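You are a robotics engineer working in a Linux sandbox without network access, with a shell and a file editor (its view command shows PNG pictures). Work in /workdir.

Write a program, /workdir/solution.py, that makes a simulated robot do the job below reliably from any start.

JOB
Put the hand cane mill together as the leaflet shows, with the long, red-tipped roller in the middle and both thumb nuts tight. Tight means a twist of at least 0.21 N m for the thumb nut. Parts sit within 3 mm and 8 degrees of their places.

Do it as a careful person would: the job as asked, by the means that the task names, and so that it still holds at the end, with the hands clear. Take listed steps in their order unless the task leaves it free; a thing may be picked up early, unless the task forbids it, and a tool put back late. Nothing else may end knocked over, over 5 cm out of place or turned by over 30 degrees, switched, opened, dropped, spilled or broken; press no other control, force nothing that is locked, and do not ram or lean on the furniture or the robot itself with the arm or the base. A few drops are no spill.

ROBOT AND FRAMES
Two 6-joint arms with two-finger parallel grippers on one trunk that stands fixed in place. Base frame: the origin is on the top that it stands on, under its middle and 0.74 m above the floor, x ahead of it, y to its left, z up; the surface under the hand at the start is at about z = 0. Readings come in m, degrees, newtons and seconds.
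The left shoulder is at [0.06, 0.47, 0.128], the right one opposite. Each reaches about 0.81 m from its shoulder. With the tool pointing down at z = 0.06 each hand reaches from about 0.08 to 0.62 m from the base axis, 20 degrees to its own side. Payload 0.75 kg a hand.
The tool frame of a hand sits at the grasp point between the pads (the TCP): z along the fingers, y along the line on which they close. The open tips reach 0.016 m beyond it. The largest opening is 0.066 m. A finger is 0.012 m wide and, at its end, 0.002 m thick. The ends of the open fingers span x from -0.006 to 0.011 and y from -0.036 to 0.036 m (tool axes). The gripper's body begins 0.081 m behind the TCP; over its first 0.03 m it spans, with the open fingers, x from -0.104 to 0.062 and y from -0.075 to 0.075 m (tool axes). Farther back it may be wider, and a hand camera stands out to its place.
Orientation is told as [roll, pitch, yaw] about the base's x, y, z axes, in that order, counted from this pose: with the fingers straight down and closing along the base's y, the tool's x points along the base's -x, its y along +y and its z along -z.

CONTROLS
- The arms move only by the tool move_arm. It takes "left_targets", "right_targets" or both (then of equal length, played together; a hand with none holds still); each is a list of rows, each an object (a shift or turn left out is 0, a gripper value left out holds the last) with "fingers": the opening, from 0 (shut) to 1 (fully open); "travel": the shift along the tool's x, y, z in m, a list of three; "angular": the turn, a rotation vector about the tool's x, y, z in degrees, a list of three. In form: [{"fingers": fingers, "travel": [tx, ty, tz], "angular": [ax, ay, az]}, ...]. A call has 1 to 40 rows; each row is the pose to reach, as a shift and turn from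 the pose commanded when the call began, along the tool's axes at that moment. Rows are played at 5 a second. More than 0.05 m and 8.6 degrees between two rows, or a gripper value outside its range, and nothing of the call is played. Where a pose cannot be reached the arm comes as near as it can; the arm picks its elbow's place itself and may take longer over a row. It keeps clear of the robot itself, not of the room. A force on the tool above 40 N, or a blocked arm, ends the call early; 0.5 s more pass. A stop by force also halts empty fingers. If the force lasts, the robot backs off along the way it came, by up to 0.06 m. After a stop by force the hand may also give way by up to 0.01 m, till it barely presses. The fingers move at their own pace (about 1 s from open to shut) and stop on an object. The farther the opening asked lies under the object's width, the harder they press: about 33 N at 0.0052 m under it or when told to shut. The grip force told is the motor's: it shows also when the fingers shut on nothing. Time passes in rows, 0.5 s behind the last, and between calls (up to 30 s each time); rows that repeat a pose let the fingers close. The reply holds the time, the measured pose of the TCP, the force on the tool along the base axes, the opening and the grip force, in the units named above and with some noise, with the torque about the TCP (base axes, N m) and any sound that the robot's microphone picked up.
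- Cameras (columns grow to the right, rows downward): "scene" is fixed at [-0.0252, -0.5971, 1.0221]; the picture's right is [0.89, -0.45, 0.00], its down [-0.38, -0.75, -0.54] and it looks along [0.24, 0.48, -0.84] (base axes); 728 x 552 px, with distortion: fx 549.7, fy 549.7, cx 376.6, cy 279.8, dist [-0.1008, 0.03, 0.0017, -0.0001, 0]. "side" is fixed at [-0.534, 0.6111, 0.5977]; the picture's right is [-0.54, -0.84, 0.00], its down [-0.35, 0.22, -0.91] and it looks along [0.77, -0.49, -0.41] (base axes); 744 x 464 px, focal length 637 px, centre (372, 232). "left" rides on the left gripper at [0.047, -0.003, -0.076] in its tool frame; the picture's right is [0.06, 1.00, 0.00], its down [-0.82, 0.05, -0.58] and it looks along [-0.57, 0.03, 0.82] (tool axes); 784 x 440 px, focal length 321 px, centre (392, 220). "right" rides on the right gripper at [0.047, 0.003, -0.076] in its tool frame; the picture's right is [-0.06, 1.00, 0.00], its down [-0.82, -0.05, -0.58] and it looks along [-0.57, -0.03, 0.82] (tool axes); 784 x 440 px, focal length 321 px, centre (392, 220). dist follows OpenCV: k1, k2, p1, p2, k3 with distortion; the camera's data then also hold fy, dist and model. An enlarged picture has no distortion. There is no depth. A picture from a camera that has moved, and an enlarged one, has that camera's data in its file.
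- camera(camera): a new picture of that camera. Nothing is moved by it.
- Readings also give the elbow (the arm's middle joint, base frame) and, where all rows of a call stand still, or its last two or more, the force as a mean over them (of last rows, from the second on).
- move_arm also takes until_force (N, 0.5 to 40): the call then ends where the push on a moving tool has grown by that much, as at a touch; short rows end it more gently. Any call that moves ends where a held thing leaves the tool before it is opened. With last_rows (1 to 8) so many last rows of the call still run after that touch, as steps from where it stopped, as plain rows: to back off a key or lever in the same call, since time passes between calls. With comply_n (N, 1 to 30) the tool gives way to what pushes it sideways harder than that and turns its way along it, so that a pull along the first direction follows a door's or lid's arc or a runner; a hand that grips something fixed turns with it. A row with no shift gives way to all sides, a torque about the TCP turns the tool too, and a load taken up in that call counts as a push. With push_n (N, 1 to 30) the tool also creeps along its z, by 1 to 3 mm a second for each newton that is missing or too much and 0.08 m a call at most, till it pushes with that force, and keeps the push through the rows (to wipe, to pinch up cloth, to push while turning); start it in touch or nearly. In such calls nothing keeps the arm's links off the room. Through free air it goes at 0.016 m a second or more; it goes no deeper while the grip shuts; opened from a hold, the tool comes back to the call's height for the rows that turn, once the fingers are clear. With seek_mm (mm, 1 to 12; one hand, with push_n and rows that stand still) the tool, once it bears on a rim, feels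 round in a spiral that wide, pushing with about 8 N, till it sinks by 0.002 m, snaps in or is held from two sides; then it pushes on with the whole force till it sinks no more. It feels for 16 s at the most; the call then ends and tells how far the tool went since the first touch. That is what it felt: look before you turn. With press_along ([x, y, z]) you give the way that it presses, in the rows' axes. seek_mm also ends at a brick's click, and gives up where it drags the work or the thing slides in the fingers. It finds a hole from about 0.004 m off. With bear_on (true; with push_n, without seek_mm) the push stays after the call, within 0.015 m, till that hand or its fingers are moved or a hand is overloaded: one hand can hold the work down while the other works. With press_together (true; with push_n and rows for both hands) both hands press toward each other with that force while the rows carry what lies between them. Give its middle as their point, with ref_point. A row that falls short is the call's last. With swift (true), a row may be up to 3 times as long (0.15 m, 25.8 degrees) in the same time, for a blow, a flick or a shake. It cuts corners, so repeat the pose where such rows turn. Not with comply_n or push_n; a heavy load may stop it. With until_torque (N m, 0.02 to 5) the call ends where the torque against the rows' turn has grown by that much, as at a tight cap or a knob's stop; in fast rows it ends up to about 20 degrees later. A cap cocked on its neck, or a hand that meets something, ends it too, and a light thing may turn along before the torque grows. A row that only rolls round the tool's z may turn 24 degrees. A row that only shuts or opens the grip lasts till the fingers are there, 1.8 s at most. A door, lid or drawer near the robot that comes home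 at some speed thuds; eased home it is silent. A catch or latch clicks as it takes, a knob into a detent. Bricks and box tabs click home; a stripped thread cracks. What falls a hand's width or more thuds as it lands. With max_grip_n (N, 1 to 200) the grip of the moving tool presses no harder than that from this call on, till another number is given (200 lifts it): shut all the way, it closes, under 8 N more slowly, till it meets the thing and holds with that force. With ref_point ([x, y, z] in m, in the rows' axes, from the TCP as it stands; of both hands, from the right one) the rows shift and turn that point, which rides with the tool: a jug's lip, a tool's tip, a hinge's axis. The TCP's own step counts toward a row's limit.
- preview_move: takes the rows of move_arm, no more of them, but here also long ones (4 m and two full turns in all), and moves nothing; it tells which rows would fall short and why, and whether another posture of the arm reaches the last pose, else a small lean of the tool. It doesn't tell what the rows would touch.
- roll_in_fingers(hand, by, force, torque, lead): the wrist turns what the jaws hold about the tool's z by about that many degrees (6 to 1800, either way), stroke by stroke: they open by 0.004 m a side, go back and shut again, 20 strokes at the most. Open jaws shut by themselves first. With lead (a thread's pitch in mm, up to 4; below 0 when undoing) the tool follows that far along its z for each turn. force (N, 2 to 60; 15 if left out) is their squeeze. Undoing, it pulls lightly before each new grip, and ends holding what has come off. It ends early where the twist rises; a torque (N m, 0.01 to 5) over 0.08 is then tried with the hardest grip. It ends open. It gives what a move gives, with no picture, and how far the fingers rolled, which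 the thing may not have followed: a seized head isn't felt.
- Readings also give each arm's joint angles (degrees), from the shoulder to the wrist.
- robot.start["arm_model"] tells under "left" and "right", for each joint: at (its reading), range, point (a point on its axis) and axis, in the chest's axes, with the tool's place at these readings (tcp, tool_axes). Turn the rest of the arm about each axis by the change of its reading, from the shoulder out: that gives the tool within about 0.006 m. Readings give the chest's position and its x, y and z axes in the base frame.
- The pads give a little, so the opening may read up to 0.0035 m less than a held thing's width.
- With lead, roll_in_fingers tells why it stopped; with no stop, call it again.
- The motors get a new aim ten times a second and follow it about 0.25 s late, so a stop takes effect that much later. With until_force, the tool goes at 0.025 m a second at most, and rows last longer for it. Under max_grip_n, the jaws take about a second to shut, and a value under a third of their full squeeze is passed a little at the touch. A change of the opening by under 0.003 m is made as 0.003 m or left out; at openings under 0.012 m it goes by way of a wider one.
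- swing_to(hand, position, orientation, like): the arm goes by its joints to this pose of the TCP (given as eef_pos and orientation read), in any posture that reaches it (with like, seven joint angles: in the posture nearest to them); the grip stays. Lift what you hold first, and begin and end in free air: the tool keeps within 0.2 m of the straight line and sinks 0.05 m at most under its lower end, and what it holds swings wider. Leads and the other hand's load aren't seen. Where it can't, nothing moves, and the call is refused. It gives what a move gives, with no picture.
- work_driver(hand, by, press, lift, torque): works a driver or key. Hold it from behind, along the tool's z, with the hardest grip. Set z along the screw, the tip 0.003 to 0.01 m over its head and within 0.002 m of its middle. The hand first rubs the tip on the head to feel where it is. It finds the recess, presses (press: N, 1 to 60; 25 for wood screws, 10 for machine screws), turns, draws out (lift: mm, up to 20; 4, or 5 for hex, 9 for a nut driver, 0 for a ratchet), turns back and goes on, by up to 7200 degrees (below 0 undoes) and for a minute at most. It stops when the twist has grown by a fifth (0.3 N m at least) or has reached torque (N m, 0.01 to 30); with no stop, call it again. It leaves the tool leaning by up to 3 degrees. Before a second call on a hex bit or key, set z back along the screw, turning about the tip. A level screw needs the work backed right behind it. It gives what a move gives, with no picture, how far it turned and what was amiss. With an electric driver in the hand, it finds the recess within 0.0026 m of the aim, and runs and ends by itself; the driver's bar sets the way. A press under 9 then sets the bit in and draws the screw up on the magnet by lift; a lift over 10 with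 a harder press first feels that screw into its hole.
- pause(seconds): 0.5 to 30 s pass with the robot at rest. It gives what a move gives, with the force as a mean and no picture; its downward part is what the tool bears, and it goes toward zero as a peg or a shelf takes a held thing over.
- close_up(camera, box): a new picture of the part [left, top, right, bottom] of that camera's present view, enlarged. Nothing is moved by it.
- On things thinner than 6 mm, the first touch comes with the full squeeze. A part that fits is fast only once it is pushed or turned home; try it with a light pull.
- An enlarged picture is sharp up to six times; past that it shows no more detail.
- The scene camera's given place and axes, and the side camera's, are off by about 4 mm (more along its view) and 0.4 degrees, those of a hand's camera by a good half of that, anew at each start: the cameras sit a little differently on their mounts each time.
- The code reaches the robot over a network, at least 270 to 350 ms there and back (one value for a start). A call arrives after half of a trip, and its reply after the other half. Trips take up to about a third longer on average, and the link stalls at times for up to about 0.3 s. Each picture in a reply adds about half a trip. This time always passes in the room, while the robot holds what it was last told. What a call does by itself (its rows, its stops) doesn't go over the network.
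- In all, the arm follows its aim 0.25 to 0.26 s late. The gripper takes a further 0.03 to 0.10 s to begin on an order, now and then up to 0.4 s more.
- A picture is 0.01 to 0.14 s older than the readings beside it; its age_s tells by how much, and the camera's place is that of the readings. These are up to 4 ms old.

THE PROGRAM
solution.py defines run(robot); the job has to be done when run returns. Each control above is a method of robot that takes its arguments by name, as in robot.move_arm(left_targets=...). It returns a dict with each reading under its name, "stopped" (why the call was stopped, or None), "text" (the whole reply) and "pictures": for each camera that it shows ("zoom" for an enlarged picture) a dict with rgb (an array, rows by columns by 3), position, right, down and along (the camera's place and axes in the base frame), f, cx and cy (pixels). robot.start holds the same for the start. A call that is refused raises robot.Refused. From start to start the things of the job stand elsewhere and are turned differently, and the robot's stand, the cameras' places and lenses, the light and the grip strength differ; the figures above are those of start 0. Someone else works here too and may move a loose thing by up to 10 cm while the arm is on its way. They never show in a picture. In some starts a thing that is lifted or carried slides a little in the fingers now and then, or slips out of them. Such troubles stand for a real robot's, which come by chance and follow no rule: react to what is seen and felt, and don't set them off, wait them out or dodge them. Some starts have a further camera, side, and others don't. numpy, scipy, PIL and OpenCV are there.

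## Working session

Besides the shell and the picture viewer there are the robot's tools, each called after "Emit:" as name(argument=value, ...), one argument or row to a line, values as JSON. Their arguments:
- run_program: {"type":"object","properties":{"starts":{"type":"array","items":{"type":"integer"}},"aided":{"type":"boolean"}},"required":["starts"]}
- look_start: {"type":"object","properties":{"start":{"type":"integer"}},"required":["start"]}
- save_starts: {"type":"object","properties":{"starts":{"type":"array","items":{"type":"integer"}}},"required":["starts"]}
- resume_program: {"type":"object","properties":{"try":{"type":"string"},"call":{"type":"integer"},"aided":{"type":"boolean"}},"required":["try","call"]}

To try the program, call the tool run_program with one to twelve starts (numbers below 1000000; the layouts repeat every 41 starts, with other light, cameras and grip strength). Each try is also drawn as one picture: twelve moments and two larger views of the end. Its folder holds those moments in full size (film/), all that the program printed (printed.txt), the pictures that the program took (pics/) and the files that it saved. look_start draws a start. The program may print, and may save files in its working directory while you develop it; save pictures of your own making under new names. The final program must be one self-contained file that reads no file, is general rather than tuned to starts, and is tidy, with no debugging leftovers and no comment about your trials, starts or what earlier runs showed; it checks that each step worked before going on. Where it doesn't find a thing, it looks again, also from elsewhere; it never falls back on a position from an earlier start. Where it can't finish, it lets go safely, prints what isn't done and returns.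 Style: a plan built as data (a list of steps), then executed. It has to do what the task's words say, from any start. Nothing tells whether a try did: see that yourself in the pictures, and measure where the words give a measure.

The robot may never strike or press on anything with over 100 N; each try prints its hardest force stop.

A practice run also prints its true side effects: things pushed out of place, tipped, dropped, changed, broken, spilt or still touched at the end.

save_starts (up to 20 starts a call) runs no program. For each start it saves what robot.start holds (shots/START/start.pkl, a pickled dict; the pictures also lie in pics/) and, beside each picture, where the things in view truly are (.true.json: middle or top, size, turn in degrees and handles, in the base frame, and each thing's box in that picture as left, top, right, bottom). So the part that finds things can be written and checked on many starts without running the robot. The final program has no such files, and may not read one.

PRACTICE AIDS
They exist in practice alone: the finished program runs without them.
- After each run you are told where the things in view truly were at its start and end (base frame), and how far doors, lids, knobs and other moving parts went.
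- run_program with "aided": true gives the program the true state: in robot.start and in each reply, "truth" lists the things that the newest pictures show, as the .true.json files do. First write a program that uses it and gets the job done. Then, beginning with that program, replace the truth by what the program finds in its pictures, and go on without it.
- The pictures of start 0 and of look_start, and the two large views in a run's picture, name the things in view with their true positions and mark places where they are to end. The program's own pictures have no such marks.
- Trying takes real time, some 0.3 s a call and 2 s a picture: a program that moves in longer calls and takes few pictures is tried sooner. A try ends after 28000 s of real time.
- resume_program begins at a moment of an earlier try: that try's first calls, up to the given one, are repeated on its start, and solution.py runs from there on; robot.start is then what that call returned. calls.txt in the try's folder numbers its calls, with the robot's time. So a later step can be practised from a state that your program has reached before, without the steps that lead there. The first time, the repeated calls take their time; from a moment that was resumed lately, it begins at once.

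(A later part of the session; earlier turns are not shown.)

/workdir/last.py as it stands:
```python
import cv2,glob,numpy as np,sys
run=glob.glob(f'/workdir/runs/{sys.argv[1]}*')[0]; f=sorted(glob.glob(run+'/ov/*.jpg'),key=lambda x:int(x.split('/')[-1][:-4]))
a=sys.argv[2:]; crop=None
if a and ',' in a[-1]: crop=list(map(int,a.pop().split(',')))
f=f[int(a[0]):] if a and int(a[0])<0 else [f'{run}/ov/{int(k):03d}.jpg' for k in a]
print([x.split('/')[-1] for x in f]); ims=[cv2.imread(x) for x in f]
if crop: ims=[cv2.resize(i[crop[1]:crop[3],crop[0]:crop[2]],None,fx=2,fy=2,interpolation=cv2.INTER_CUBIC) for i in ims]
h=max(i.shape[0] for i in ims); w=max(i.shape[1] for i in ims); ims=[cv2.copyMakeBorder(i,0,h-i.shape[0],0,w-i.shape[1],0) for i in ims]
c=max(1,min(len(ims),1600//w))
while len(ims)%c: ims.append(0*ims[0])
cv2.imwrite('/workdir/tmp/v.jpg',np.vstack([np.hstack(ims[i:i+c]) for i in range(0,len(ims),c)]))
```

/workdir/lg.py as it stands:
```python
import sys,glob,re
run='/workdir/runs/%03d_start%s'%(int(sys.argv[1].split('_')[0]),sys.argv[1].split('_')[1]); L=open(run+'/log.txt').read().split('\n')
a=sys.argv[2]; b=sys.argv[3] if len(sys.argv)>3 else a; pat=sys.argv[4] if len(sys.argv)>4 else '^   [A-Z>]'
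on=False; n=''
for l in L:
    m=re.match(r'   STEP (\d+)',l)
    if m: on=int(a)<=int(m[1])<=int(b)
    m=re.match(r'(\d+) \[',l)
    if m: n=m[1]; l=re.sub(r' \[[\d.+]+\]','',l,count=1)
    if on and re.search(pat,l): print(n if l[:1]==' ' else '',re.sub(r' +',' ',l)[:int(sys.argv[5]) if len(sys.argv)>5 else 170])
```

```bash
cd /workdir && python3 lg.py 44_22 3 3 '^(   (CHOOSE|>|CARRY|WEAVE|LOAD|SEATED)|Trying)' 130 | head -120
```

```text
138  CHOOSE long roller [337. 64. 0.] 0/-4 right angle 21 w 14 tilt 21
148  LOAD True [-1.21 -1.74 -1.22 -0.48 0.15 -0.09] gap 13.5
150  LOAD True [-1.1 -1.67 -0.02 -0.63 0.23 0.45] gap 13.5
153  LOAD True [-2.7 -4.9 1.65 7.71 -4.08 2.94] gap 13.2
155  LOAD True [-2.6 -4.72 1.51 8.31 -4.37 2.91] gap 13.2
156  CARRY [252.7 -97. 44. ] miss [-0.2 0.2 2.1]
157  LOAD True [-2.57 -4.7 1.51 9.37 -4.73 3.12] gap 13.2
158  CARRY [252.6 -97.1 40. ] miss [0.1 0.7 1.4]
159  CARRY [252.7 -97.3 40. ] miss [ 1.2 -0.8 0.1]
160  CARRY [252.4 -97. 40. ] miss [-1.2 -0.3 -0.1]
161  CARRY [252.8 -97. 40. ] miss [-0. 0.5 1.8]
162  CARRY [252.6 -97.1 40. ] miss [ 0.3 0. -0.1]
163  CARRY [252.6 -97.1 29. ] miss [2.7 4.1 7.3]
164  CARRY [252.6 -97.1 25.3] miss [ 3.9 6.8 10.9]
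165  LOAD True [-2.75 -6.07 1.24 9.74 -4.88 5.25] gap 13.2
166  CARRY [252.6 -97.1 40.5] miss [ 1.2 -1.2 -2.1]
167  CARRY [252.5 -96.3 40.6] miss [-0.7 0.2 -0.7]
168  CARRY [252.8 -97. 40.6] miss [ 0.6 0.5 -0.2]
169  CARRY [252.4 -97.1 40.5] miss [ 0.1 -0.1 -0.8]
170  WEAVE [252.6 -97.1 39.5] to [253.1 -93.7 36.7]
171  CARRY [252.6 -97.1 25.7] miss [ 2.3 5.5 11. ]
172  LOAD True [-2.38 -5.97 0.97 10.6 -5.05 7.62] gap 13.5
173  CARRY [254.2 -97.1 40.8] miss [-0.1 -1.3 -0.2]
174  CARRY [254. -96.7 40.8] miss [-0.1 0.5 1.2]
175  CARRY [253.8 -97.5 40.8] miss [-0.1 1.5 1.3]
176  CARRY [254.4 -97.8 40.7] miss [ 1.1 -0.1 0.4]
177  CARRY [253.9 -97.3 40.8] miss [-1.5 -0.1 -0.2]
178  WEAVE [254.2 -97.1 39.8] to [256.9 -92.4 36.9]
179  CARRY [254.2 -97.1 25.9] miss [ 3.8 6.6 10.6]
180  LOAD True [-2.03 -6.33 0.82 11.09 -4.61 10.18] gap 13.5
181  CARRY [252.6 -95.5 40.6] miss [2.4 0.7 0.5]
182  CARRY [252.2 -95.4 40.6] miss [-0.1 0.9 -0.4]
183  CARRY [252.6 -95.5 40.6] miss [-0.3 0.6 -0.6]
184  CARRY [252.6 -95.5 40.6] miss [-0.6 -0.4 -0.9]
185  CARRY [252.9 -95.1 40.6] miss [-1.2 -0.4 -0.6]
186  WEAVE [252.6 -95.5 39.6] to [254.2 -93.3 37. ]
187  CARRY [252.6 -95.5 26. ] miss [ 2.6 4.5 10.9]
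188  LOAD True [-2.08 -6.59 0.83 11.26 -4.66 10.5 ] gap 13.5
189  CARRY [251. -97.1 40.9] miss [ 0.1 -0.9 -2. ]
190  CARRY [250.7 -96.9 40.9] miss [-0.2 -0.7 -1.5]
191  CARRY [251.1 -97. 40.9] miss [ 1. -1. -1.2]
192  CARRY [250.6 -96.8 40.9] miss [-0.9 -1.1 0.4]
193  CARRY [251.6 -96.9 40.9] miss [-0.6 -0. 1.7]
194  WEAVE [251. -97.1 39.9] to [251.1 -94. 37.3]
195  CARRY [251. -97.1 26.3] miss [ 2.4 5.5 10.7]
196  LOAD True [-2.36 -7.19 0.81 12.25 -5.56 10.64] gap 13.5
197  CARRY [252.6 -99.6 40.7] miss [ 0.5 -0.1 0.1]
198  CARRY [252.5 -98.5 40.8] miss [-0.5 1.1 1.7]
199  CARRY [252.4 -99.1 40.8] miss [ 0.9 -0.3 0.5]
200  CARRY [252.3 -98.6 40.8] miss [-0.1 -0.2 0.6]
201  WEAVE [252.6 -98.7 39.8] to [253.7 -93.9 36.9]
202  CARRY [252.6 -98.7 25.9] miss [ 2.8 8.5 10.7]
203  LOAD True [-2.54 -8.34 1.05 12.39 -5.81 10.79] gap 13.5
204  CARRY [254.8 -94.8 40.4] miss [0.1 1. 0.2]
205  CARRY [254.9 -94.9 40.4] miss [ 0.5 0.4 -0.7]
206  CARRY [254.7 -94.8 40.4] miss [ 0.3 -0. -0.8]
207  WEAVE [254.8 -94.8 39.4] to [255.8 -90.9 36.1]
208  CARRY [254.8 -94.8 25.1] miss [ 1.8 6.3 10.8]
209  LOAD True [-3.03 -9.82 1.08 13.91 -6.36 10.91] gap 13.5
210  CARRY [251.6 -94. 39.4] miss [-0.8 0.8 -1.3]
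211  CARRY [251.9 -94. 39.4] miss [-1.1 -0.4 -0.8]
212  CARRY [252.1 -93.7 39.5] miss [-1.1 -0.7 0.8]
213  CARRY [252. -93.5 39.5] miss [1.5 0.3 1.6]
214  CARRY [251.2 -94. 39.4] miss [0.9 2.1 1.7]
215  WEAVE [251.8 -94. 38.4] to [251.9 -94.6 29.6]
216  CARRY [251.8 -94. 18.6] miss [ 2.5 4.9 10.6]
217  LOAD True [ -3.51 -11.58 1.67 14.15 -6.7 10.96] gap 13.5
218  CARRY [249.5 -96.2 32.5] miss [ 1.2 -0.9 -0.8]
219  CARRY [249.6 -96.2 32.5] miss [-1.4 0. 0.2]
220  CARRY [249.7 -96.4 32.5] miss [-0.4 -1. -0.3]
221  CARRY [249.6 -96. 32.6] miss [ 0. -0.6 0.4]
222  WEAVE [249.5 -96.2 31.5] to [249.5 -94. 24.6]
223  CARRY [249.5 -96.2 17. ] miss [1.4 3.8 5.7]
224  LOAD True [ -3.44 -11.15 1.77 13.46 -6.42 10.9 ] gap 13.5
233  > Trying to fit the middle roller: the long roller does not sit as it should
292  CHOOSE long roller [ 175. -334. 24.] 90/-101 right angle 90 w 48 tilt 21
301  LOAD True [-0.46 -0.22 0.46 -0.3 -0.68 0.13] gap 46.7
303  LOAD True [-0.56 -0.21 0.58 -0.38 -0.84 0.13] gap 46.7
307  LOAD True [-5.51 1.82 1.32 -0.03 -0.06 0.12] gap 46.7
309  LOAD True [-5.56 1.86 1.34 -0.01 -0.03 0.12] gap 46.7
310  CARRY [ 543.9 -483.1 35.9] miss [ 1. -0.1 2. ]
311  CARRY [ 543.8 -483. 27.7] miss [ 0.9 -0.3 0.1]
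312  CARRY [ 543.8 -483. 27.9] miss [ 1.4 -0.2 -0.3]
313  CARRY [ 543.9 -483.2 27.6] miss [ 0. 0.1 -0.1]
314  CARRY [ 543.9 -483.1 21.9] miss [-0.5 0.1 -0.1]
317  CHOOSE long roller [ 548. -489. 24.] 90/-60 right angle 39 w 48 tilt 51
328  LOAD True [ 0.57 0.06 -1.37 -0.22 0.01 -2.83] gap 46.7
330  LOAD True [ 0.43 0.21 -1.42 -0.31 -0.09 -2.21] gap 46.7
335  LOAD True [ 0.48 0.27 -1.46 -0.24 -0.03 -2.24] gap 46.7
336  CARRY [252.6 -96.9 44. ] miss [1. 0.2 1.1]
337  LOAD True [ 0.52 0.22 -1.45 -0.26 -0.07 -2.22] gap 46.7
338  CARRY [252.5 -97. 40. ] miss [-0.4 0.2 0.5]
339  CARRY [252.5 -97. 40. ] miss [-0.2 0.7 1. ]
340  CARRY [252.6 -97.1 40. ] miss [ 0.3 0.1 -1.5]
341  CARRY [252.8 -96.9 40. ] miss [-0.8 -0.1 -0.8]
342  CARRY [252.9 -96.8 40. ] miss [-0.5 -0.8 -1.1]
343  CARRY [252.6 -96.9 29. ] miss [0.7 0.5 1.8]
344  CARRY [252.6 -96.9 19.8] miss [1.2 0.1 2.6]
345  LOAD True [ 0.5 0.25 -1.46 -0.23 -0.03 -2.26] gap 46.7
348  SEATED [ 0.1 -0. -0.3] 0/-180
```

```bash
cd /workdir && cat dev.py && cat src/7_planning.py
```

```text
"""development harness: recording, truth, overlays, checkpoints, mock robot"""
import os
for v in ('OMP_NUM_THREADS','OPENBLAS_NUM_THREADS'): os.environ[v]='1'
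import sys,pickle,time,traceback,builtins
import numpy as np, cv2
import mill as m
from mill import *
cv2.setNumThreads(1)
np.set_printoptions(suppress=True,linewidth=200,precision=2)
KINDS={k.name:k for k in (BASE,BLOCK,LEAFLET,SHORT,LONG,TUBE,PLATE,NUT,BUSH,GEAR,CRANK)}
LIMIT=[3000]; Arm.berth=12
class Overtime(Exception): pass
class Rec:
    def __init__(s,robot): s.r=robot; s.start=robot.start; s.Refused=robot.Refused; s.n=0; s.truth=robot.start.get('truth'); s.f=open('log.txt','w'); s.last=robot.start; s.wall=time.time()
    def __getattr__(s,n):
        if n.startswith('__'): raise AttributeError(n)
        def f(**k):
            t0=time.time(); r=getattr(s.r,n)(**k); s.n+=1; t1=time.time(); w=f'[{t0-s.wall:.1f}+{t1-t0:.1f}]'; s.wall=t1
            if r.get('truth'): s.truth=r['truth']
            if (r.get('t') or 0)>LIMIT[0]: raise Overtime()
            if 'left_eef_pos' in r: s.last=r
            extra=[l for l in r['text'].split('\n') if not l.startswith(('left_','right_','t:','chest','left joints allow','right joints allow'))] if n not in('camera','close_up') else ''
            h=k.get('hand') or ('left' if 'left_targets' in k else 'right' if 'right_targets' in k else None); info=k.get('camera','')
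            if h and h+'_eef_pos' in r: info=f"{h[0]} {np.array(r[h+'_eef_pos'])*1000} {np.array(r[h+'_orientation'])} gap {r[h+'_finger_gap']*1000:.1f} grip {r[h+'_gripper_force']} F {r[h+'_contact_force']}"
            s.f.write(f"{s.n} {w} {n} t={r.get('t')} {info} {r['stopped'] or ''} {extra or ''}\n"); s.f.flush()
            return r
        return f
    def log(s,*a): s.f.write('   '+' '.join(map(str,a))+'\n'); s.f.flush()
def truth_pose(t):
    k=KINDS[t['name']]; c=np.array(t['centre'])*1000
    if t['tilt']<5: return shift(c[0],c[1],22 if k is TUBE and c[2]>50 else 0)@spin(Z,t['yaw'])@shift(-51.5 if k is CRANK else 0)
    return shift(c[0],c[1])@spin(Z,t['yaw'])@min(k.rests,key=lambda r:abs(lean(r)-t['tilt']))
def draw(picture,things,blockers=(),colour=(255,0,255),im=None):
    im=picture.rgb[...,::-1].copy() if im is None else im
    for shape,pose in things:
        o=Outline(picture,shape,pose,list(blockers),260)
        if len(o.marks):
            for u in o.project(pose)[0]: cv2.circle(im,(int(u[0]*16),int(u[1]*16)),9,colour,-1,cv2.LINE_AA,4)
    return im
STATE=dict(rec=None,pic=None,im=None,k=0,keep=[])
_match=m.match
def flush():
    if STATE['im'] is not None: cv2.imwrite(f"ov/{STATE['k']:03d}.jpg",STATE['im'],[1,88]); STATE['im']=None
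def match(picture,kind,pose,cov,blockers):
    r=_match(picture,kind,pose,cov,blockers); rec=STATE['rec']; shape=kind.shape
    if rec and r.length and STATE.get('on',True):
        if STATE['pic'] is not picture: flush(); STATE.update(pic=picture,im=picture.rgb[...,::-1].copy(),k=rec.n)
        name=[k.name for k in KINDS.values() if k.shape is shape]; name=name[0] if name else '?'
        rec.log(f"{name}: sup {r.support:.2f} sur {r.surprise:.1f} len {r.length:.0f} d",twist_from(pose,r.pose)*[1,1,1,57.3,57.3,57.3])
        draw(picture,[(shape,r.pose)],blockers,(255,0,255) if r.support>(KINDS[name].seen if name in KINDS else .4) else (0,255,255),STATE['im'])
    return r
m.match=match
def start(robot):
    rec=STATE['rec']=Rec(robot); os.makedirs('ov',exist_ok=True)
    def pr(*a,**k):
        builtins.print(*a,**k); rec.log('>',*a)
        if isinstance(sys.exception(),ValueError): builtins.print(traceback.format_exc()[-500:])
    m.print=pr
    return rec
def seed_truth(job,truth,base):
    job.base=job.world.add(Thing(BASE,shift(*base)),spread((10,10,.05),(.01,.01,2)))
    job.world.add(Thing(LEAFLET,shift(base[0]+325,base[1])@spin(Z,-90)))
    for t in truth:
        if t['name']!='leaflet': job.world.add(Thing(KINDS[t['name']],truth_pose(t)),spread((3,3,.1),(.1,.1,2)))
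SHAPES=[FINGER,PALM,LIMB,STAND]+[k.shape for k in KINDS.values()]
class P(pickle.Pickler):
    def persistent_id(s,o):
        if isinstance(o,Rec): return ('rec',0)
        if o is STATE['rec'].Refused: return ('refused',0)
        if isinstance(o,Relief): o.levels={}
        if isinstance(o,Kind): return ('kind',o.name)
        if isinstance(o,Place): return ('place',o.name)
        if isinstance(o,Shape) and o in SHAPES: return ('shape',SHAPES.index(o))
class U(pickle.Unpickler):
    def persistent_load(s,i): return STATE['rec'] if i[0]=='rec' else STATE['rec'].Refused if i[0]=='refused' else KINDS[i[1]] if i[0]=='kind' else SHAPES[i[1]] if i[0]=='shape' else next(t.place for t in PLAN if t.place and t.place.name==i[1])
def checkpoint(job,tag):
    with open(f'ck_{tag}.pkl','wb') as f: P(f).dump(job)
    STATE['rec'].log(f'CHECKPOINT {tag} call {STATE["rec"].n}')
def restore(path):
    j=U(open(path,'rb')).load(); j.troubles=(Trouble,STATE['rec'].Refused,ValueError); return j


def wrap(cls,name,after):
    f=getattr(cls,name)
    def g(self,*a,**k):
        r=f(self,*a,**k); after(self,r,*a); return r
    setattr(cls,name,g)
def ang(p): return f"{lean(p):.0f}/{heading(p):.0f}"
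def instrument(rec):
    L=rec.log
    wrap(Job,'choose',lambda s,r,*a:L('CHOOSE',r[0].kind.name,r[0].pose[:3,3].round(),ang(r[0].pose),r[1].name,f'angle {180-lean(r[2].pose):.0f} w {r[2].width} tilt {180-lean(r[3]@r[2].pose):.0f}'))
    wrap(Job,'check_load',lambda s,r:L('LOAD',s.hold.seen,twist_from(s.hold.grip.pose,s.hold.present_grip.pose)*[1,1,1,57.3,57.3,57.3],f'gap {s.hold.arm.gap:.1f}'))
    wrap(Job,'carry',lambda s,r,p,*a:L('CARRY',p[:3,3].round(1),'miss',r.round(1)))
    wrap(Job,'weave',lambda s,r,p,*a:L('WEAVE',p[:3,3].round(1),'to',s.hold.pose[:3,3].round(1)))
    wrap(Job,'confirm',lambda s,r,arm,part,seat,*a:L('SEATED',(part.pose[:3,3]-seat[:3,3]).round(1),ang(part.pose)))
    wrap(Workplace,'forget',lambda s,r,t:L('FORGET',t.kind.name,t.pose[:3,3].round()))
    wrap(World,'add',lambda s,r,t,*a:L('ADD',t.kind.name,t.middle.round(),ang(t.pose)))
    wrap(Arm,'roll',lambda s,r,*a:L('ROLL',a,r))
    pf=open('play.txt','w'); _play=Arm.play
    def play(s,path,learn=True):
        lag=s.lag.copy(); _play(s,path,learn); change=path[-1]-path[0]
        pf.write(' '.join(f'{v:.3f}' for v in [rec.n,s.side,learn,bool(s.load),len(path)-1,*path[-1],*np.atleast_2d(change).sum(0),*lag,*(s.joints-path[-1])])+'\n'); pf.flush()
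    Arm.play=play
    c=m.candidates
    def cand(*a):
        on=STATE.get('on',True); STATE['on']=False; r=c(*a); STATE['on']=on
        L('CANDS',' '.join(f"{g.kind.name[0]}{g.kind.name.split()[-1][:2]}{lean(g.pose):.0f}({g.middle[0]:.0f},{g.middle[1]:.0f})={s:.2f}" for s,g in r[:9]),f'cpu {time.process_time():.0f}'); return r
    m.candidates=cand
def main(robot,first=0,last=99,ck=None):
    rec=start(robot); instrument(rec)
    try:
        job=restore(ck) if ck else Job(rec,PLAN)
        for i,step in list(enumerate(PLAN))[first:last]:
            rec.log('STEP',i,step.title,f'cpu {time.process_time():.0f}')
            if not job.attempt(step):
                checkpoint(job,'fail'); job.give_up(); builtins.print('NOT DONE',step.title); break
            if i: checkpoint(job,i)
        else: builtins.print('DONE')
    except Overtime: builtins.print('OVERTIME'); checkpoint(job,'fail')
    except Exception: builtins.print(traceback.format_exc()[-900:])
    builtins.print(rec.n,'calls cpu',round(time.process_time()),'MB',__import__('resource').getrusage(0).ru_maxrss//1024); flush()
# ---------------------------------------------------------------- planning

TIGHT, ROOMY, WIDE = 2, 7, 18   # margins round obstacles


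class Relief:
    """The height of all that stands on the table; things not yet found may reach up to `unknown`."""
    CELL, CORNER, CELLS = 2, np.array([-300, -1200]), np.array([650, 1200])

    def __init__(self, solids, unknown=0):
        self.height, self.unknown, self.levels = np.zeros(self.CELLS, np.float32), unknown, {}
        for shape, pose in solids:
            for box, height in self.tops(shape, pose.round(3).tobytes()):
                self.height[box] = np.maximum(self.height[box], height)

    @classmethod
    def tops(cls, shape, pose_bytes):
        """For each solid of a shape, the cells under it and its height over them."""
        pose = np.frombuffer(pose_bytes).reshape(4, 4)
        back, tops = inverse(pose), []
        for solid, planes in zip(shape.solids, shape.planes):
            cells = cls.cells(apply(pose, solid.points))
            box = tuple(slice(low, high + 1) for low, high in zip(cells.min(0), cells.max(0)))
            places = np.moveaxis(np.mgrid[box], 0, -1) * cls.CELL + cls.CORNER
            enter, leave = pierce(planes, apply(back, np.insert(places, Z, 2000, -1)), -back[:3, Z])
            tops.append((box, np.where(leave > enter, 2000 - enter, 0).reshape(places.shape[:2])))
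        return tops

    @classmethod
    def cells(cls, points):
        return np.clip(((points[..., :2] - cls.CORNER) / cls.CELL + 0.5).astype(int), 0, cls.CELLS - 1)

    def clearances(self, points, *margins):
        """For each margin and set of points, how far the lowest is above things grown by the margin."""
        cells = self.cells(points) @ (self.CELLS[Y], 1)
        for margin in margins:
            if margin not in self.levels:
                disc = cv2.getStructuringElement(cv2.MORPH_ELLIPSE, (2 * round(margin / self.CELL) + 1,) * 2)
                self.levels[margin] = cv2.dilate(self.height, disc).ravel() + (WIDE if margin == WIDE else 0.3)
        return [(points[..., Z] - self.levels[margin][cells]).min(-1) for margin in margins]

    def touches(self, points, margin):
        return self.clearances(points, margin)[0] < 0

    def floor(self, spots):
        """Height of the level ground at each spot."""
        return cv2.morphologyEx(self.height, cv2.MORPH_OPEN, np.ones((9, 9), np.uint8))[tuple(self.cells(spots).T)]

    def room(self, spots):
        """How far each spot is from anything."""
        room = cv2.distanceTransform((self.height < 1).astype(np.uint8), cv2.DIST_L2, 5)
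        return room[tuple(self.cells(spots).T)] * self.CELL


def forearm_points(arm, joints):
    """Points along the underside of the forearm."""
    elbow, wrist, _ = arm.links(joints)
    share = np.linspace(0, 1, 8)[:, None]
    line = elbow[..., None, :3, 3] * share + wrist[..., None, :3, 3] * (1 - share)
    return line + arm.shoulder[:3, 3] - (0, 0, 25)


def opening(grip):
    return min(FULL_GAP, grip.width + 18)


@dataclass(eq=False)
class Site:
    """Where a part lies or is to go."""
    poses: np.ndarray       # of the part, all as good as each other
    way: tuple              # offsets through which it is carried there, or away backwards
    max_tilt: float = 53

    @property
    def track(self):
        """The way, with more points where it runs sideways."""
        legs = [np.linspace(a, b, int(distance(a[:2], b[:2]) / 12) + 1, endpoint=False) for a, b in zip(self.way, self.way[1:])]
        return np.concatenate([*legs, self.way[-1:]])


def table_site(kind, pose):
    return Site(pose @ spin(Z, np.arange(kind.turns) * 360 / kind.turns), ((0, 0, 32), (0, 0, 0)))


def grip_costs(arm, site, holds, kind, relief):
    """For each grip, how awkward it is at a site (infinite if impossible), and the site's best pose."""
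    tools = site.poses[:, None] @ np.array([grip.pose for grip in holds])
    tilt, slope = 180 - lean(tools), np.abs(90 - lean(tools, Y))
    costs = (tilt / kind.easy_tilt) ** 2 + (slope / 10) ** 2 + [grip.cost for grip in holds]
    costs[(tilt > site.max_tilt) | (slope > 25) | (lean(site.poses)[:, None] > [grip.max_lean for grip in holds])] = np.inf
    ways = np.stack([shift(*offset) @ tools for offset in site.track]
                    + [shift(*site.way[-1]) @ tools @ shift(z=-BACK_OFF * share) for share in (0.4, 1)], 2)
    usable, joints = np.isfinite(costs), np.zeros(ways.shape[:3] + (6,))
    joints[usable] = arm.joints_for(ways[usable])
    costs += (0.5 * arm.strain(joints).max(2) + 0.05 * (joints[..., 0, 5] / 90) ** 2
              + (np.maximum(60 - joints[..., 2].min(2), 0) / 14) ** 2)
    costs[~(np.ptp(joints[..., 5], axis=2) < 90) | np.isnan(costs)] = np.inf
    for column, grip in enumerate(holds):
        skin, unchecked = hand_skin(opening(grip), 7), np.isfinite(costs[:, column])
        while unchecked[row := costs[:, column].argmin()]:
            points, unchecked[row] = apply(ways[row, column], skin), False
            if relief.touches(points, TIGHT).any() or relief.touches(forearm_points(arm, joints[row, column]), WIDE).any():
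                costs[row, column] = np.inf
            else:
                costs[row, column] += 0.6 * relief.touches(points[:, skin[:, Z] < 0], ROOMY).any()
                costs[row, column] += arm.crowding(joints[row, column, -3], skin)
    return costs.min(0), site.poses[costs.argmin(0)]


def relay_sites(kind, rests, arms, relief):
    """Free places where a part can be put down, to be taken by the other hand or another way."""
    spots = np.mgrid[130:520:10, -520:521:10].reshape(2, -1).T
    room, offsets = relief.room(spots), np.array([spots - arm.shoulder[:2, 3] for arm in arms])
    reach, waist = np.linalg.norm(offsets, axis=2), np.abs(np.degrees(np.arctan2(offsets[..., Y], offsets[..., X])))
    shared = (np.maximum(reach - 520, 0) + 8 * np.maximum(waist - 71, 0)).max(0)
    own = np.abs(reach - 420) + 3 * np.maximum(waist - 45, 0)
    sites = []
    for rest in rests:
        size = sweep(kind, rest)
        turns = range(0, 360, 30) if lean(rest) > 1 or kind.turns < 6 else (0,)
        for demerit, count in ((shared, 6 if len(turns) == 1 else 3), (own[0], 1), (own[1], 1)):
            order = np.argsort(demerit - 1.5 * np.minimum(room - size, 45))
            order = order[room[order] > size + 12]
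            for spot in spots[order[thinned(spots[order], 45, count)]]:
                sites += [table_site(kind, shift(*spot) @ spin(Z, turn) @ rest) for turn in turns]
    return sites


HANDING_ON = 1.2    # cost of putting a part down and taking it again


class Itinerary:
    """What it costs to get a part to a goal, straight or by way of the table; with no goal, to any free place."""

    def __init__(self, kind, goal, arms, relief, upright):
        self.kind, self.goal, self.arms, self.relief = kind, goal, arms, relief
        self.rests = (IDENTITY,) if upright else (IDENTITY, *resting(kind.shape, 90))

    def costs(self, site):
        """For each arm and grip, the cost of holding the part at a site, and its best pose there."""
        costs, poses = zip(*(grip_costs(arm, site, self.kind.grips, self.kind, self.relief) for arm in self.arms))
        return np.array(costs), np.array(poses)

    def direct(self):
        """The cost of fitting it, for each arm and grip."""
        return self.costs(self.goal)[0] if self.goal else np.full((len(self.arms), len(self.kind.grips)), np.inf)

    def relays(self):
        """Sites on the table, the costs of each arm and grip there, and the cost from there on."""
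        sites = relay_sites(self.kind, self.rests, self.arms, self.relief)
        table = np.array([self.direct] + [self.costs(site)[0] for site in sites])
        onward = np.r_[0, np.full(len(sites), np.inf if self.goal else 0)]
        for _ in range(3 if self.goal else 0):
            onward[1:] = HANDING_ON + (table[1:] + (table + onward[:, None, None]).min(0)).min((1, 2))
        return sites, table[1:], onward[1:]

    def totals(self, start):
        """The cost of the whole way, given that of holding the part first, for each arm and grip."""
        if (start + self.direct).min() < start.min() + HANDING_ON:
            return start + self.direct
        _, table, onward = self.relays
        return start + np.minimum(self.direct, (table + onward[:, None, None]).min(0, initial=np.inf))

    def next_stop(self, arm, grip, wanted):
        """The site to which a part in this grip had best go, the one wanted or a relay, and its pose there.

        A part that has slid far up the fingers is let go a little above the table.
        """
        def option(site, onward=0):
            costs, poses = grip_costs(arm, site, [grip], self.kind, self.relief)
            return costs[0] + onward, site, poses[0]

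        best = option(wanted) if wanted else (np.inf,)
        for bearable, drop in ((HANDING_ON, 0), (1e9, 6), (1e9, 12)):
            if best[0] > bearable:
                sites, _, onward = self.relays
                sites = [replace(site, poses=shift(z=drop) @ site.poses) for site in sites]
                best = min([best, *map(option, sites, np.minimum(onward, 99))], key=lambda option: option[0])
        if best[0] == np.inf:
            raise Trouble(f'nowhere to put the {self.kind.name}')
        return best[1:]


def route(arm, goal, relief):
    """Postures through which the arm, with what it holds, gets clear to the goal posture."""
    skin, hand = arm.skin, len(hand_skin(round(arm.gap), 14))

    def length(a, b):
        return np.linalg.norm((b - a) * JOINT_LEVER, axis=-1)

    def price(a, b):
        count = int(length(a, b) / 10) + 1
        joints = a + (b - a) * ((np.arange(count) + 0.5) / count)[:, None]
        points = apply(arm.pose_at(joints), skin)
        tight, roomy, wide = np.less(relief.clearances(points, TIGHT, ROOMY, WIDE), 0)
        lowest = points[:, :hand, Z].min(1)
        risk = (1000 * tight + 15 * roomy + 5 * wide + 15 * relief.touches(forearm_points(arm, joints), WIDE)
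                + 0.8 * (lowest < 160) + 30 * (lowest < relief.unknown))
        return length(a, b) * (1 + risk.mean()) + 25

    def vias(end):
        tool, waist = arm.pose_at(end), spin(Z, arm.side * end[0])
        poses = [shift(*(tool[:3, 3] + waist[:3, :3] @ (-inward, 0, up))) @ waist @ spin(Y, -tilt) @ waist.T
                 @ shift(*-tool[:3, 3]) @ tool for up, inward, tilt in
                 itertools.product((0, 35, 75, 125, 180), (0, 50, 110, 180), (0, 22))][1:]
        joints = arm.joints_for(np.array(poses))
        joints = joints[np.isfinite(arm.strain(joints))]
        return [(end, 0)] + [(via, price(end, via)) for via in joints]

    pairs = sorted(((first[1] + last[1] + length(first[0], last[0]), first, last)
                    for first, last in itertools.product(vias(arm.joints), vias(goal))), key=lambda pair: pair[0])
    hemmed_in = relief.touches(apply(arm.pose, skin), TIGHT)
    best, best_price = None, np.inf if hemmed_in else 7000 + pairs[0][0] + 2 * length(arm.joints, goal)
    for bound, (first, out), (last, back) in pairs[:400]:
        if bound > best_price:
            break
        total = out + back + price(first, last)
        if total < best_price:
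            best, best_price = [first] * bool(out) + [last] * bool(back) + [goal], total
    if best is None:
        raise Trouble(f'no free way for the {arm.name} arm')
    return best


def viewpoint(arm, point, relief, ranges, slant=15, roll=None, anew=False):
    """Cost and posture of the best view of a point, about `slant` off the vertical, if asked from a new side."""
    yaw, tilt, reach = np.array(list(itertools.product(range(0, 360, 15), (-20, 0, 15, 30, 45), ranges))).T
    spot = arm.mount[:3, 3] + reach[:, None] * spin(Y, -14)[:3, Z]
    turn = spin(Z, yaw + RANDOM.uniform(0, 15)) @ spin(Y, tilt) @ DOWNWARD
    turn = np.concatenate([turn, turn @ spin(Z, 180), turn @ spin(Z, 90), turn @ spin(Z, -90)])
    tools = shift(*point) @ turn @ np.tile(shift(*-spot.T), (4, 1, 1))
    joints = arm.joints_for(tools)
    costs = (arm.strain(joints) + ((180 - lean(tools @ spin(Y, -14)) - slant) / 20) ** 2
             + np.tile(reach / ranges[0], 4) + np.linalg.norm((joints - arm.joints) * JOINT_LEVER, axis=1) / 600)
    if anew:
        costs += 3 * (distance((tools @ arm.mount)[:, :3, 3], (arm.pose @ arm.mount)[:3, 3]) < 0.4 * reach.min())
    if roll is not None:
        costs += ((joints[:, 5] - roll) / 25) ** 2
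    costs[~(tools[:, Z, 3] > relief.unknown + 16 + WIDE) | np.isnan(costs)] = np.inf
    for i in np.argsort(costs)[:min(60, np.isfinite(costs).sum())]:
        points = np.r_[apply(tools[i], hand_skin(FULL_GAP, 14)), forearm_points(arm, joints[i])]
        if not relief.touches(points, WIDE):
            return costs[i], joints[i]
    return np.inf, None
```

```bash
cd /workdir && python3 last.py 044_start22 150 153 157 165 && sed -n '/^148 /,/^158 /p' runs/044_start22/log.txt | cut -c1-220
```

```text
['150.jpg', '153.jpg', '157.jpg', '165.jpg']
148 [0.0+1.0] camera t=None right  
   long roller: sup 0.54 sur 0.6 len 1951 d [ 0.4   0.4   0.59 -0.3   0.43  0.04]
   bridge plate: sup 0.79 sur 0.6 len 140 d [ 0.1  -0.25 -0.18  0.01  0.05 -0.02]
   LOAD True [-1.21 -1.74 -1.22 -0.48  0.15 -0.09] gap 13.5
149 [0.3+2.4] move_arm t=484.8 r [333.5  55.7 132.9] [ -4.7 -19.   62.4] gap 13.5 grip 32.9 F [-0.1, 0.9, -3.5]  
150 [0.0+0.9] camera t=None right  
   long roller: sup 0.57 sur 0.5 len 1914 d [ 0.02 -0.86  0.84 -0.18 -0.43  0.32]
   LOAD True [-1.1  -1.67 -0.02 -0.63  0.23  0.45] gap 13.5
151 [0.3+5.4] move_arm t=491.6 r [288.5 -41.7 303.8] [ -3.3 -39.7  62.3] gap 13.2 grip 33.0 F [2.4, 7.0, -1.0]  
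152 [0.0+2.7] move_arm t=495.2 r [ 206.  -106.4  164.9] [ -4.6 -19.3  67.2] gap 13.2 grip 32.5 F [-1.4, -2.9, -9.2]  
153 [0.0+1.3] camera t=None right  
   long roller: sup 0.32 sur 2.3 len 1764 d [-0.66 -3.63  0.56  3.69 -2.38  1.01]
   long roller: sup 0.44 sur 2.7 len 1776 d [-0.76 -4.38 -0.96  4.28 -2.54  0.81]
   long roller: sup 0.44 sur 2.0 len 1776 d [-0.7  -2.97  1.73 -0.34 -2.45  0.85]
   long roller: sup 0.41 sur 3.0 len 1771 d [-0.5  -5.57 -2.92  3.24 -2.48  1.04]
   long roller: sup 0.45 sur 3.2 len 1776 d [-1.05 -5.05 -4.26  1.84 -2.54  0.81]
   long roller: sup 0.51 sur 2.0 len 1709 d [-0.31 -3.43 -1.97  0.83 -2.07  0.69]
   long roller: sup 0.40 sur 3.2 len 1785 d [-0.5  -3.29 -6.24  3.23 -2.45  1.03]
   base: sup 0.56 sur 1.3 len 417 d [ 0.15 -0.45 -0.32 -0.04 -0.03  0.1 ]
   bridge plate: sup 0.78 sur 0.8 len 864 d [-0.17 -0.22  0.18  0.01  0.04  0.08]
   bronze bush: sup 0.65 sur 0.3 len 322 d [ 0.06 -0.17 -0.05  0.03 -0.03 -0.03]
   bronze bush: sup 0.65 sur 0.5 len 284 d [ 0.22 -0.05 -0.03  0.04 -0.02 -0.03]
   LOAD True [-2.7  -4.9   1.65  7.71 -4.08  2.94] gap 13.2
154 [0.8+2.7] move_arm t=498.8 r [ 203.2 -106.6  166.1] [ -5.4 -28.4  70.3] gap 13.2 grip 32.6 F [3.8, 6.7, -4.1]  
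155 [0.0+1.3] camera t=None right  
   long roller: sup 0.47 sur 0.6 len 1694 d [-0.12 -0.63 -1.25  0.66 -0.02 -0.06]
   base: sup 0.49 sur 0.6 len 333 d [ 0.12  0.05  0.07  0.02  0.03 -0.07]
   bridge plate: sup 0.78 sur 0.5 len 890 d [-0.07 -0.1   0.15  0.01 -0.    0.06]
   bronze bush: sup 0.64 sur 0.3 len 325 d [-0.08 -0.02  0.11  0.02 -0.03 -0.02]
   bronze bush: sup 0.66 sur 0.3 len 298 d [-0.01  0.03  0.09  0.03 -0.02 -0.02]
   LOAD True [-2.6  -4.72  1.51  8.31 -4.37  2.91] gap 13.2
156 [0.2+3.1] move_arm t=502.9 r [ 248.2 -107.3  154. ] [ -4.9 -29.   70.4] gap 13.2 grip 32.7 F [-2.1, -3.7, -7.9]  
   CARRY [252.7 -97.   44. ] miss [-0.2  0.2  2.1]
157 [0.0+1.1] camera t=None right  
   long roller: sup 0.52 sur 1.0 len 1722 d [-0.52 -0.92 -2.01  1.08 -0.32 -0.1 ]
   base: sup 0.50 sur 0.7 len 308 d [-0.18 -0.08 -0.09  0.05  0.01 -0.03]
   bridge plate: sup 0.80 sur 0.5 len 836 d [-0.14  0.01  0.13  0.03 -0.    0.  ]
   bronze bush: sup 0.68 sur 0.7 len 373 d [ 0.03 -0.19 -0.08  0.05 -0.02 -0.05]
   bronze bush: sup 0.62 sur 0.7 len 126 d [-0.01 -0.23 -0.17  0.    0.   -0.04]
   LOAD True [-2.57 -4.7   1.51  9.37 -4.73  3.12] gap 13.2
158 [0.2+1.7] move_arm t=505.5 r [ 248.2 -106.5  148.9] [ -4.7 -30.   70.8] gap 13.2 grip 33.7 F [0.7, 2.2, -7.0]  
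```

View /workdir/tmp/v.jpg

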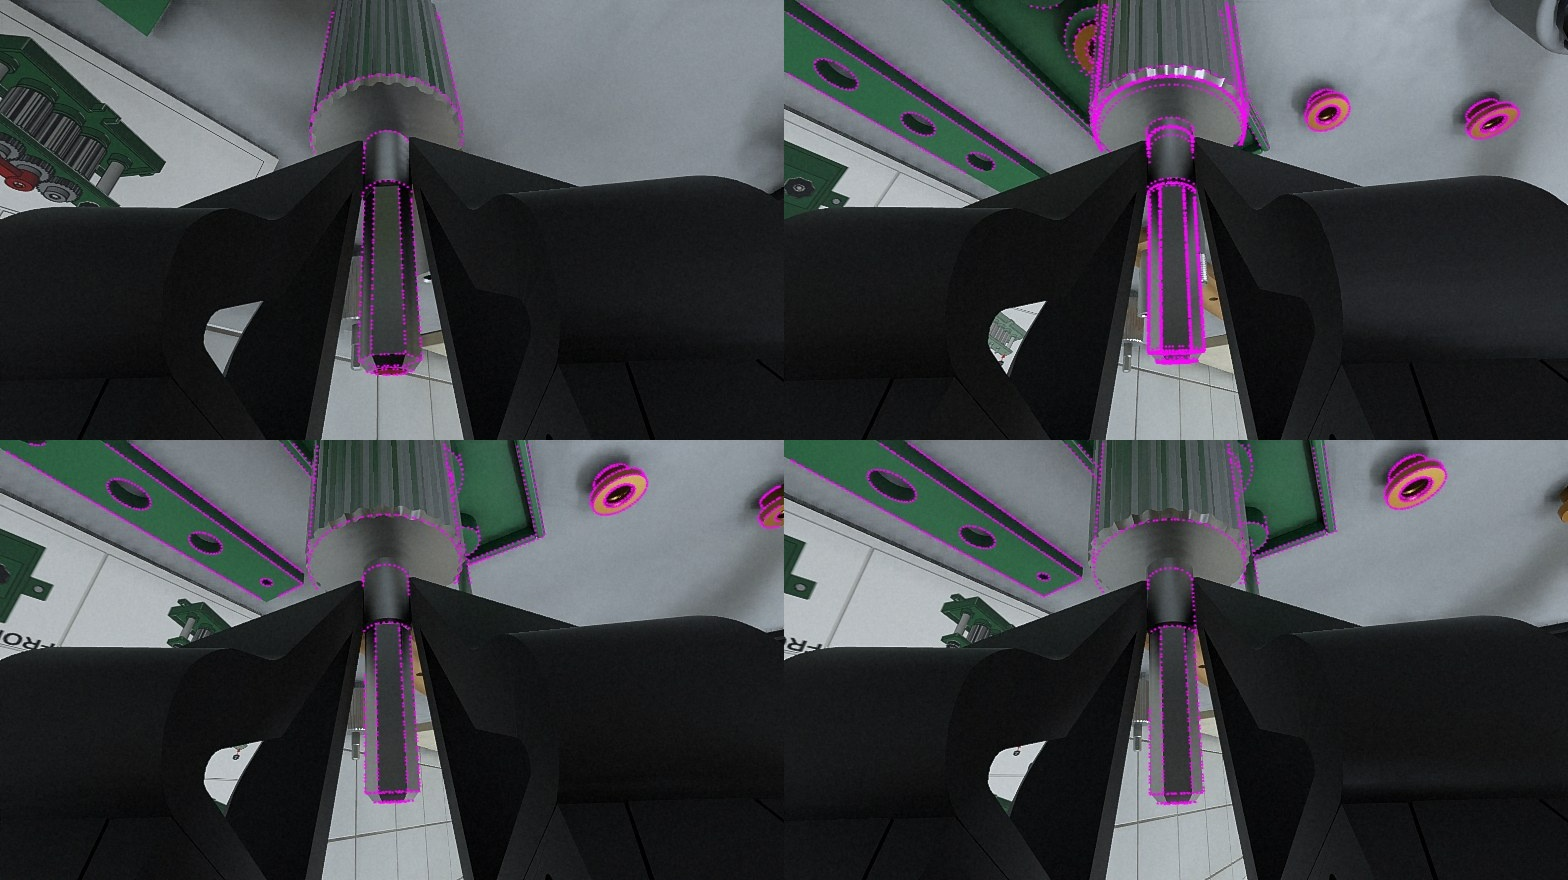

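```bash
cd /workdir && python3 last.py 044_start22 209 217 224 227 && ls runs/044_start22/film runs/044_start22/pics | head -40; grep -n "^22[3-9] \|^23[0-3] " runs/044_start22/log.txt | cut -c1-200
```

```text
['209.jpg', '217.jpg', '224.jpg', '227.jpg']
runs/044_start22/film:
00_0s.png
01_78s.png
02_140s.png
03_289s.png
04_532s.png
05_715s.png
06_965s.png
07_1206s.png
08_1655s.png
09_2254s.png
10_2505s.png
11_2802s.png

runs/044_start22/pics:
000_left.json
000_left.png
000_right.json
000_right.png
000_scene.json
000_scene.png
000_side.json
000_side.png
019_scene.json
019_scene.png
020_side.json
020_side.png
021_zoom.json
021_zoom.png
022_scene.json
022_scene.png
023_side.json
023_side.png
024_zoom.json
024_zoom.png
025_zoom.json
025_zoom.png
034_left.json
034_left.png
039_left.json
440:223 [0.0+2.1] move_arm t=659.8 r [ 242.  -109.7  128.6] [ -5.1 -35.5  79.6] gap 13.5 grip 33.2 F [-0.1, 1.5, 0.2]  
442:224 [0.0+1.0] camera t=None right  
449:225 [0.3+1.7] move_arm t=661.8 r [ 243.3 -110.3  128.1] [ -5.7 -35.3  80. ] gap 32.4 grip 0.1 F [2.4, 0.2, -0.3]  
450:226 [0.0+2.4] move_arm t=664.8 r [ 236.3 -141.1  178.3] [ -6.6 -36.3  79.8] gap 32.4 grip 0.1 F [4.1, 4.5, 3.0]  
451:227 [0.0+0.9] camera t=None right  
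459:228 [0.3+1.7] move_arm t=667.9 r [ 237.7 -141.7  215.6] [ -6.8 -36.7  79.5] gap 32.4 grip 0.1 F [0.9, 1.1, -1.0]  
460:229 [0.0+3.0] move_arm t=673.9 r [ 246.6 -140.2  214.6] [-18.5   3.9 161.9] gap 32.4 grip 0.2 F [2.8, 3.9, 2.0]  
461:230 [0.0+0.8] move_arm t=675.5 r [ 246.7 -140.3  214.6] [-18.5   3.9 161.9] gap 65.9 grip 0.0 F [2.9, 4.2, 1.0]  
462:231 [0.0+1.2] camera t=None right  
469:232 [0.3+1.7] move_arm t=679.5 r [262.8 -99.2 223.7] [   2.4    2.3 -176.2] gap 65.9 grip 0.1 F [0.0, 1.5, 0.9]  
470:233 [0.0+0.9] camera t=None right  
```

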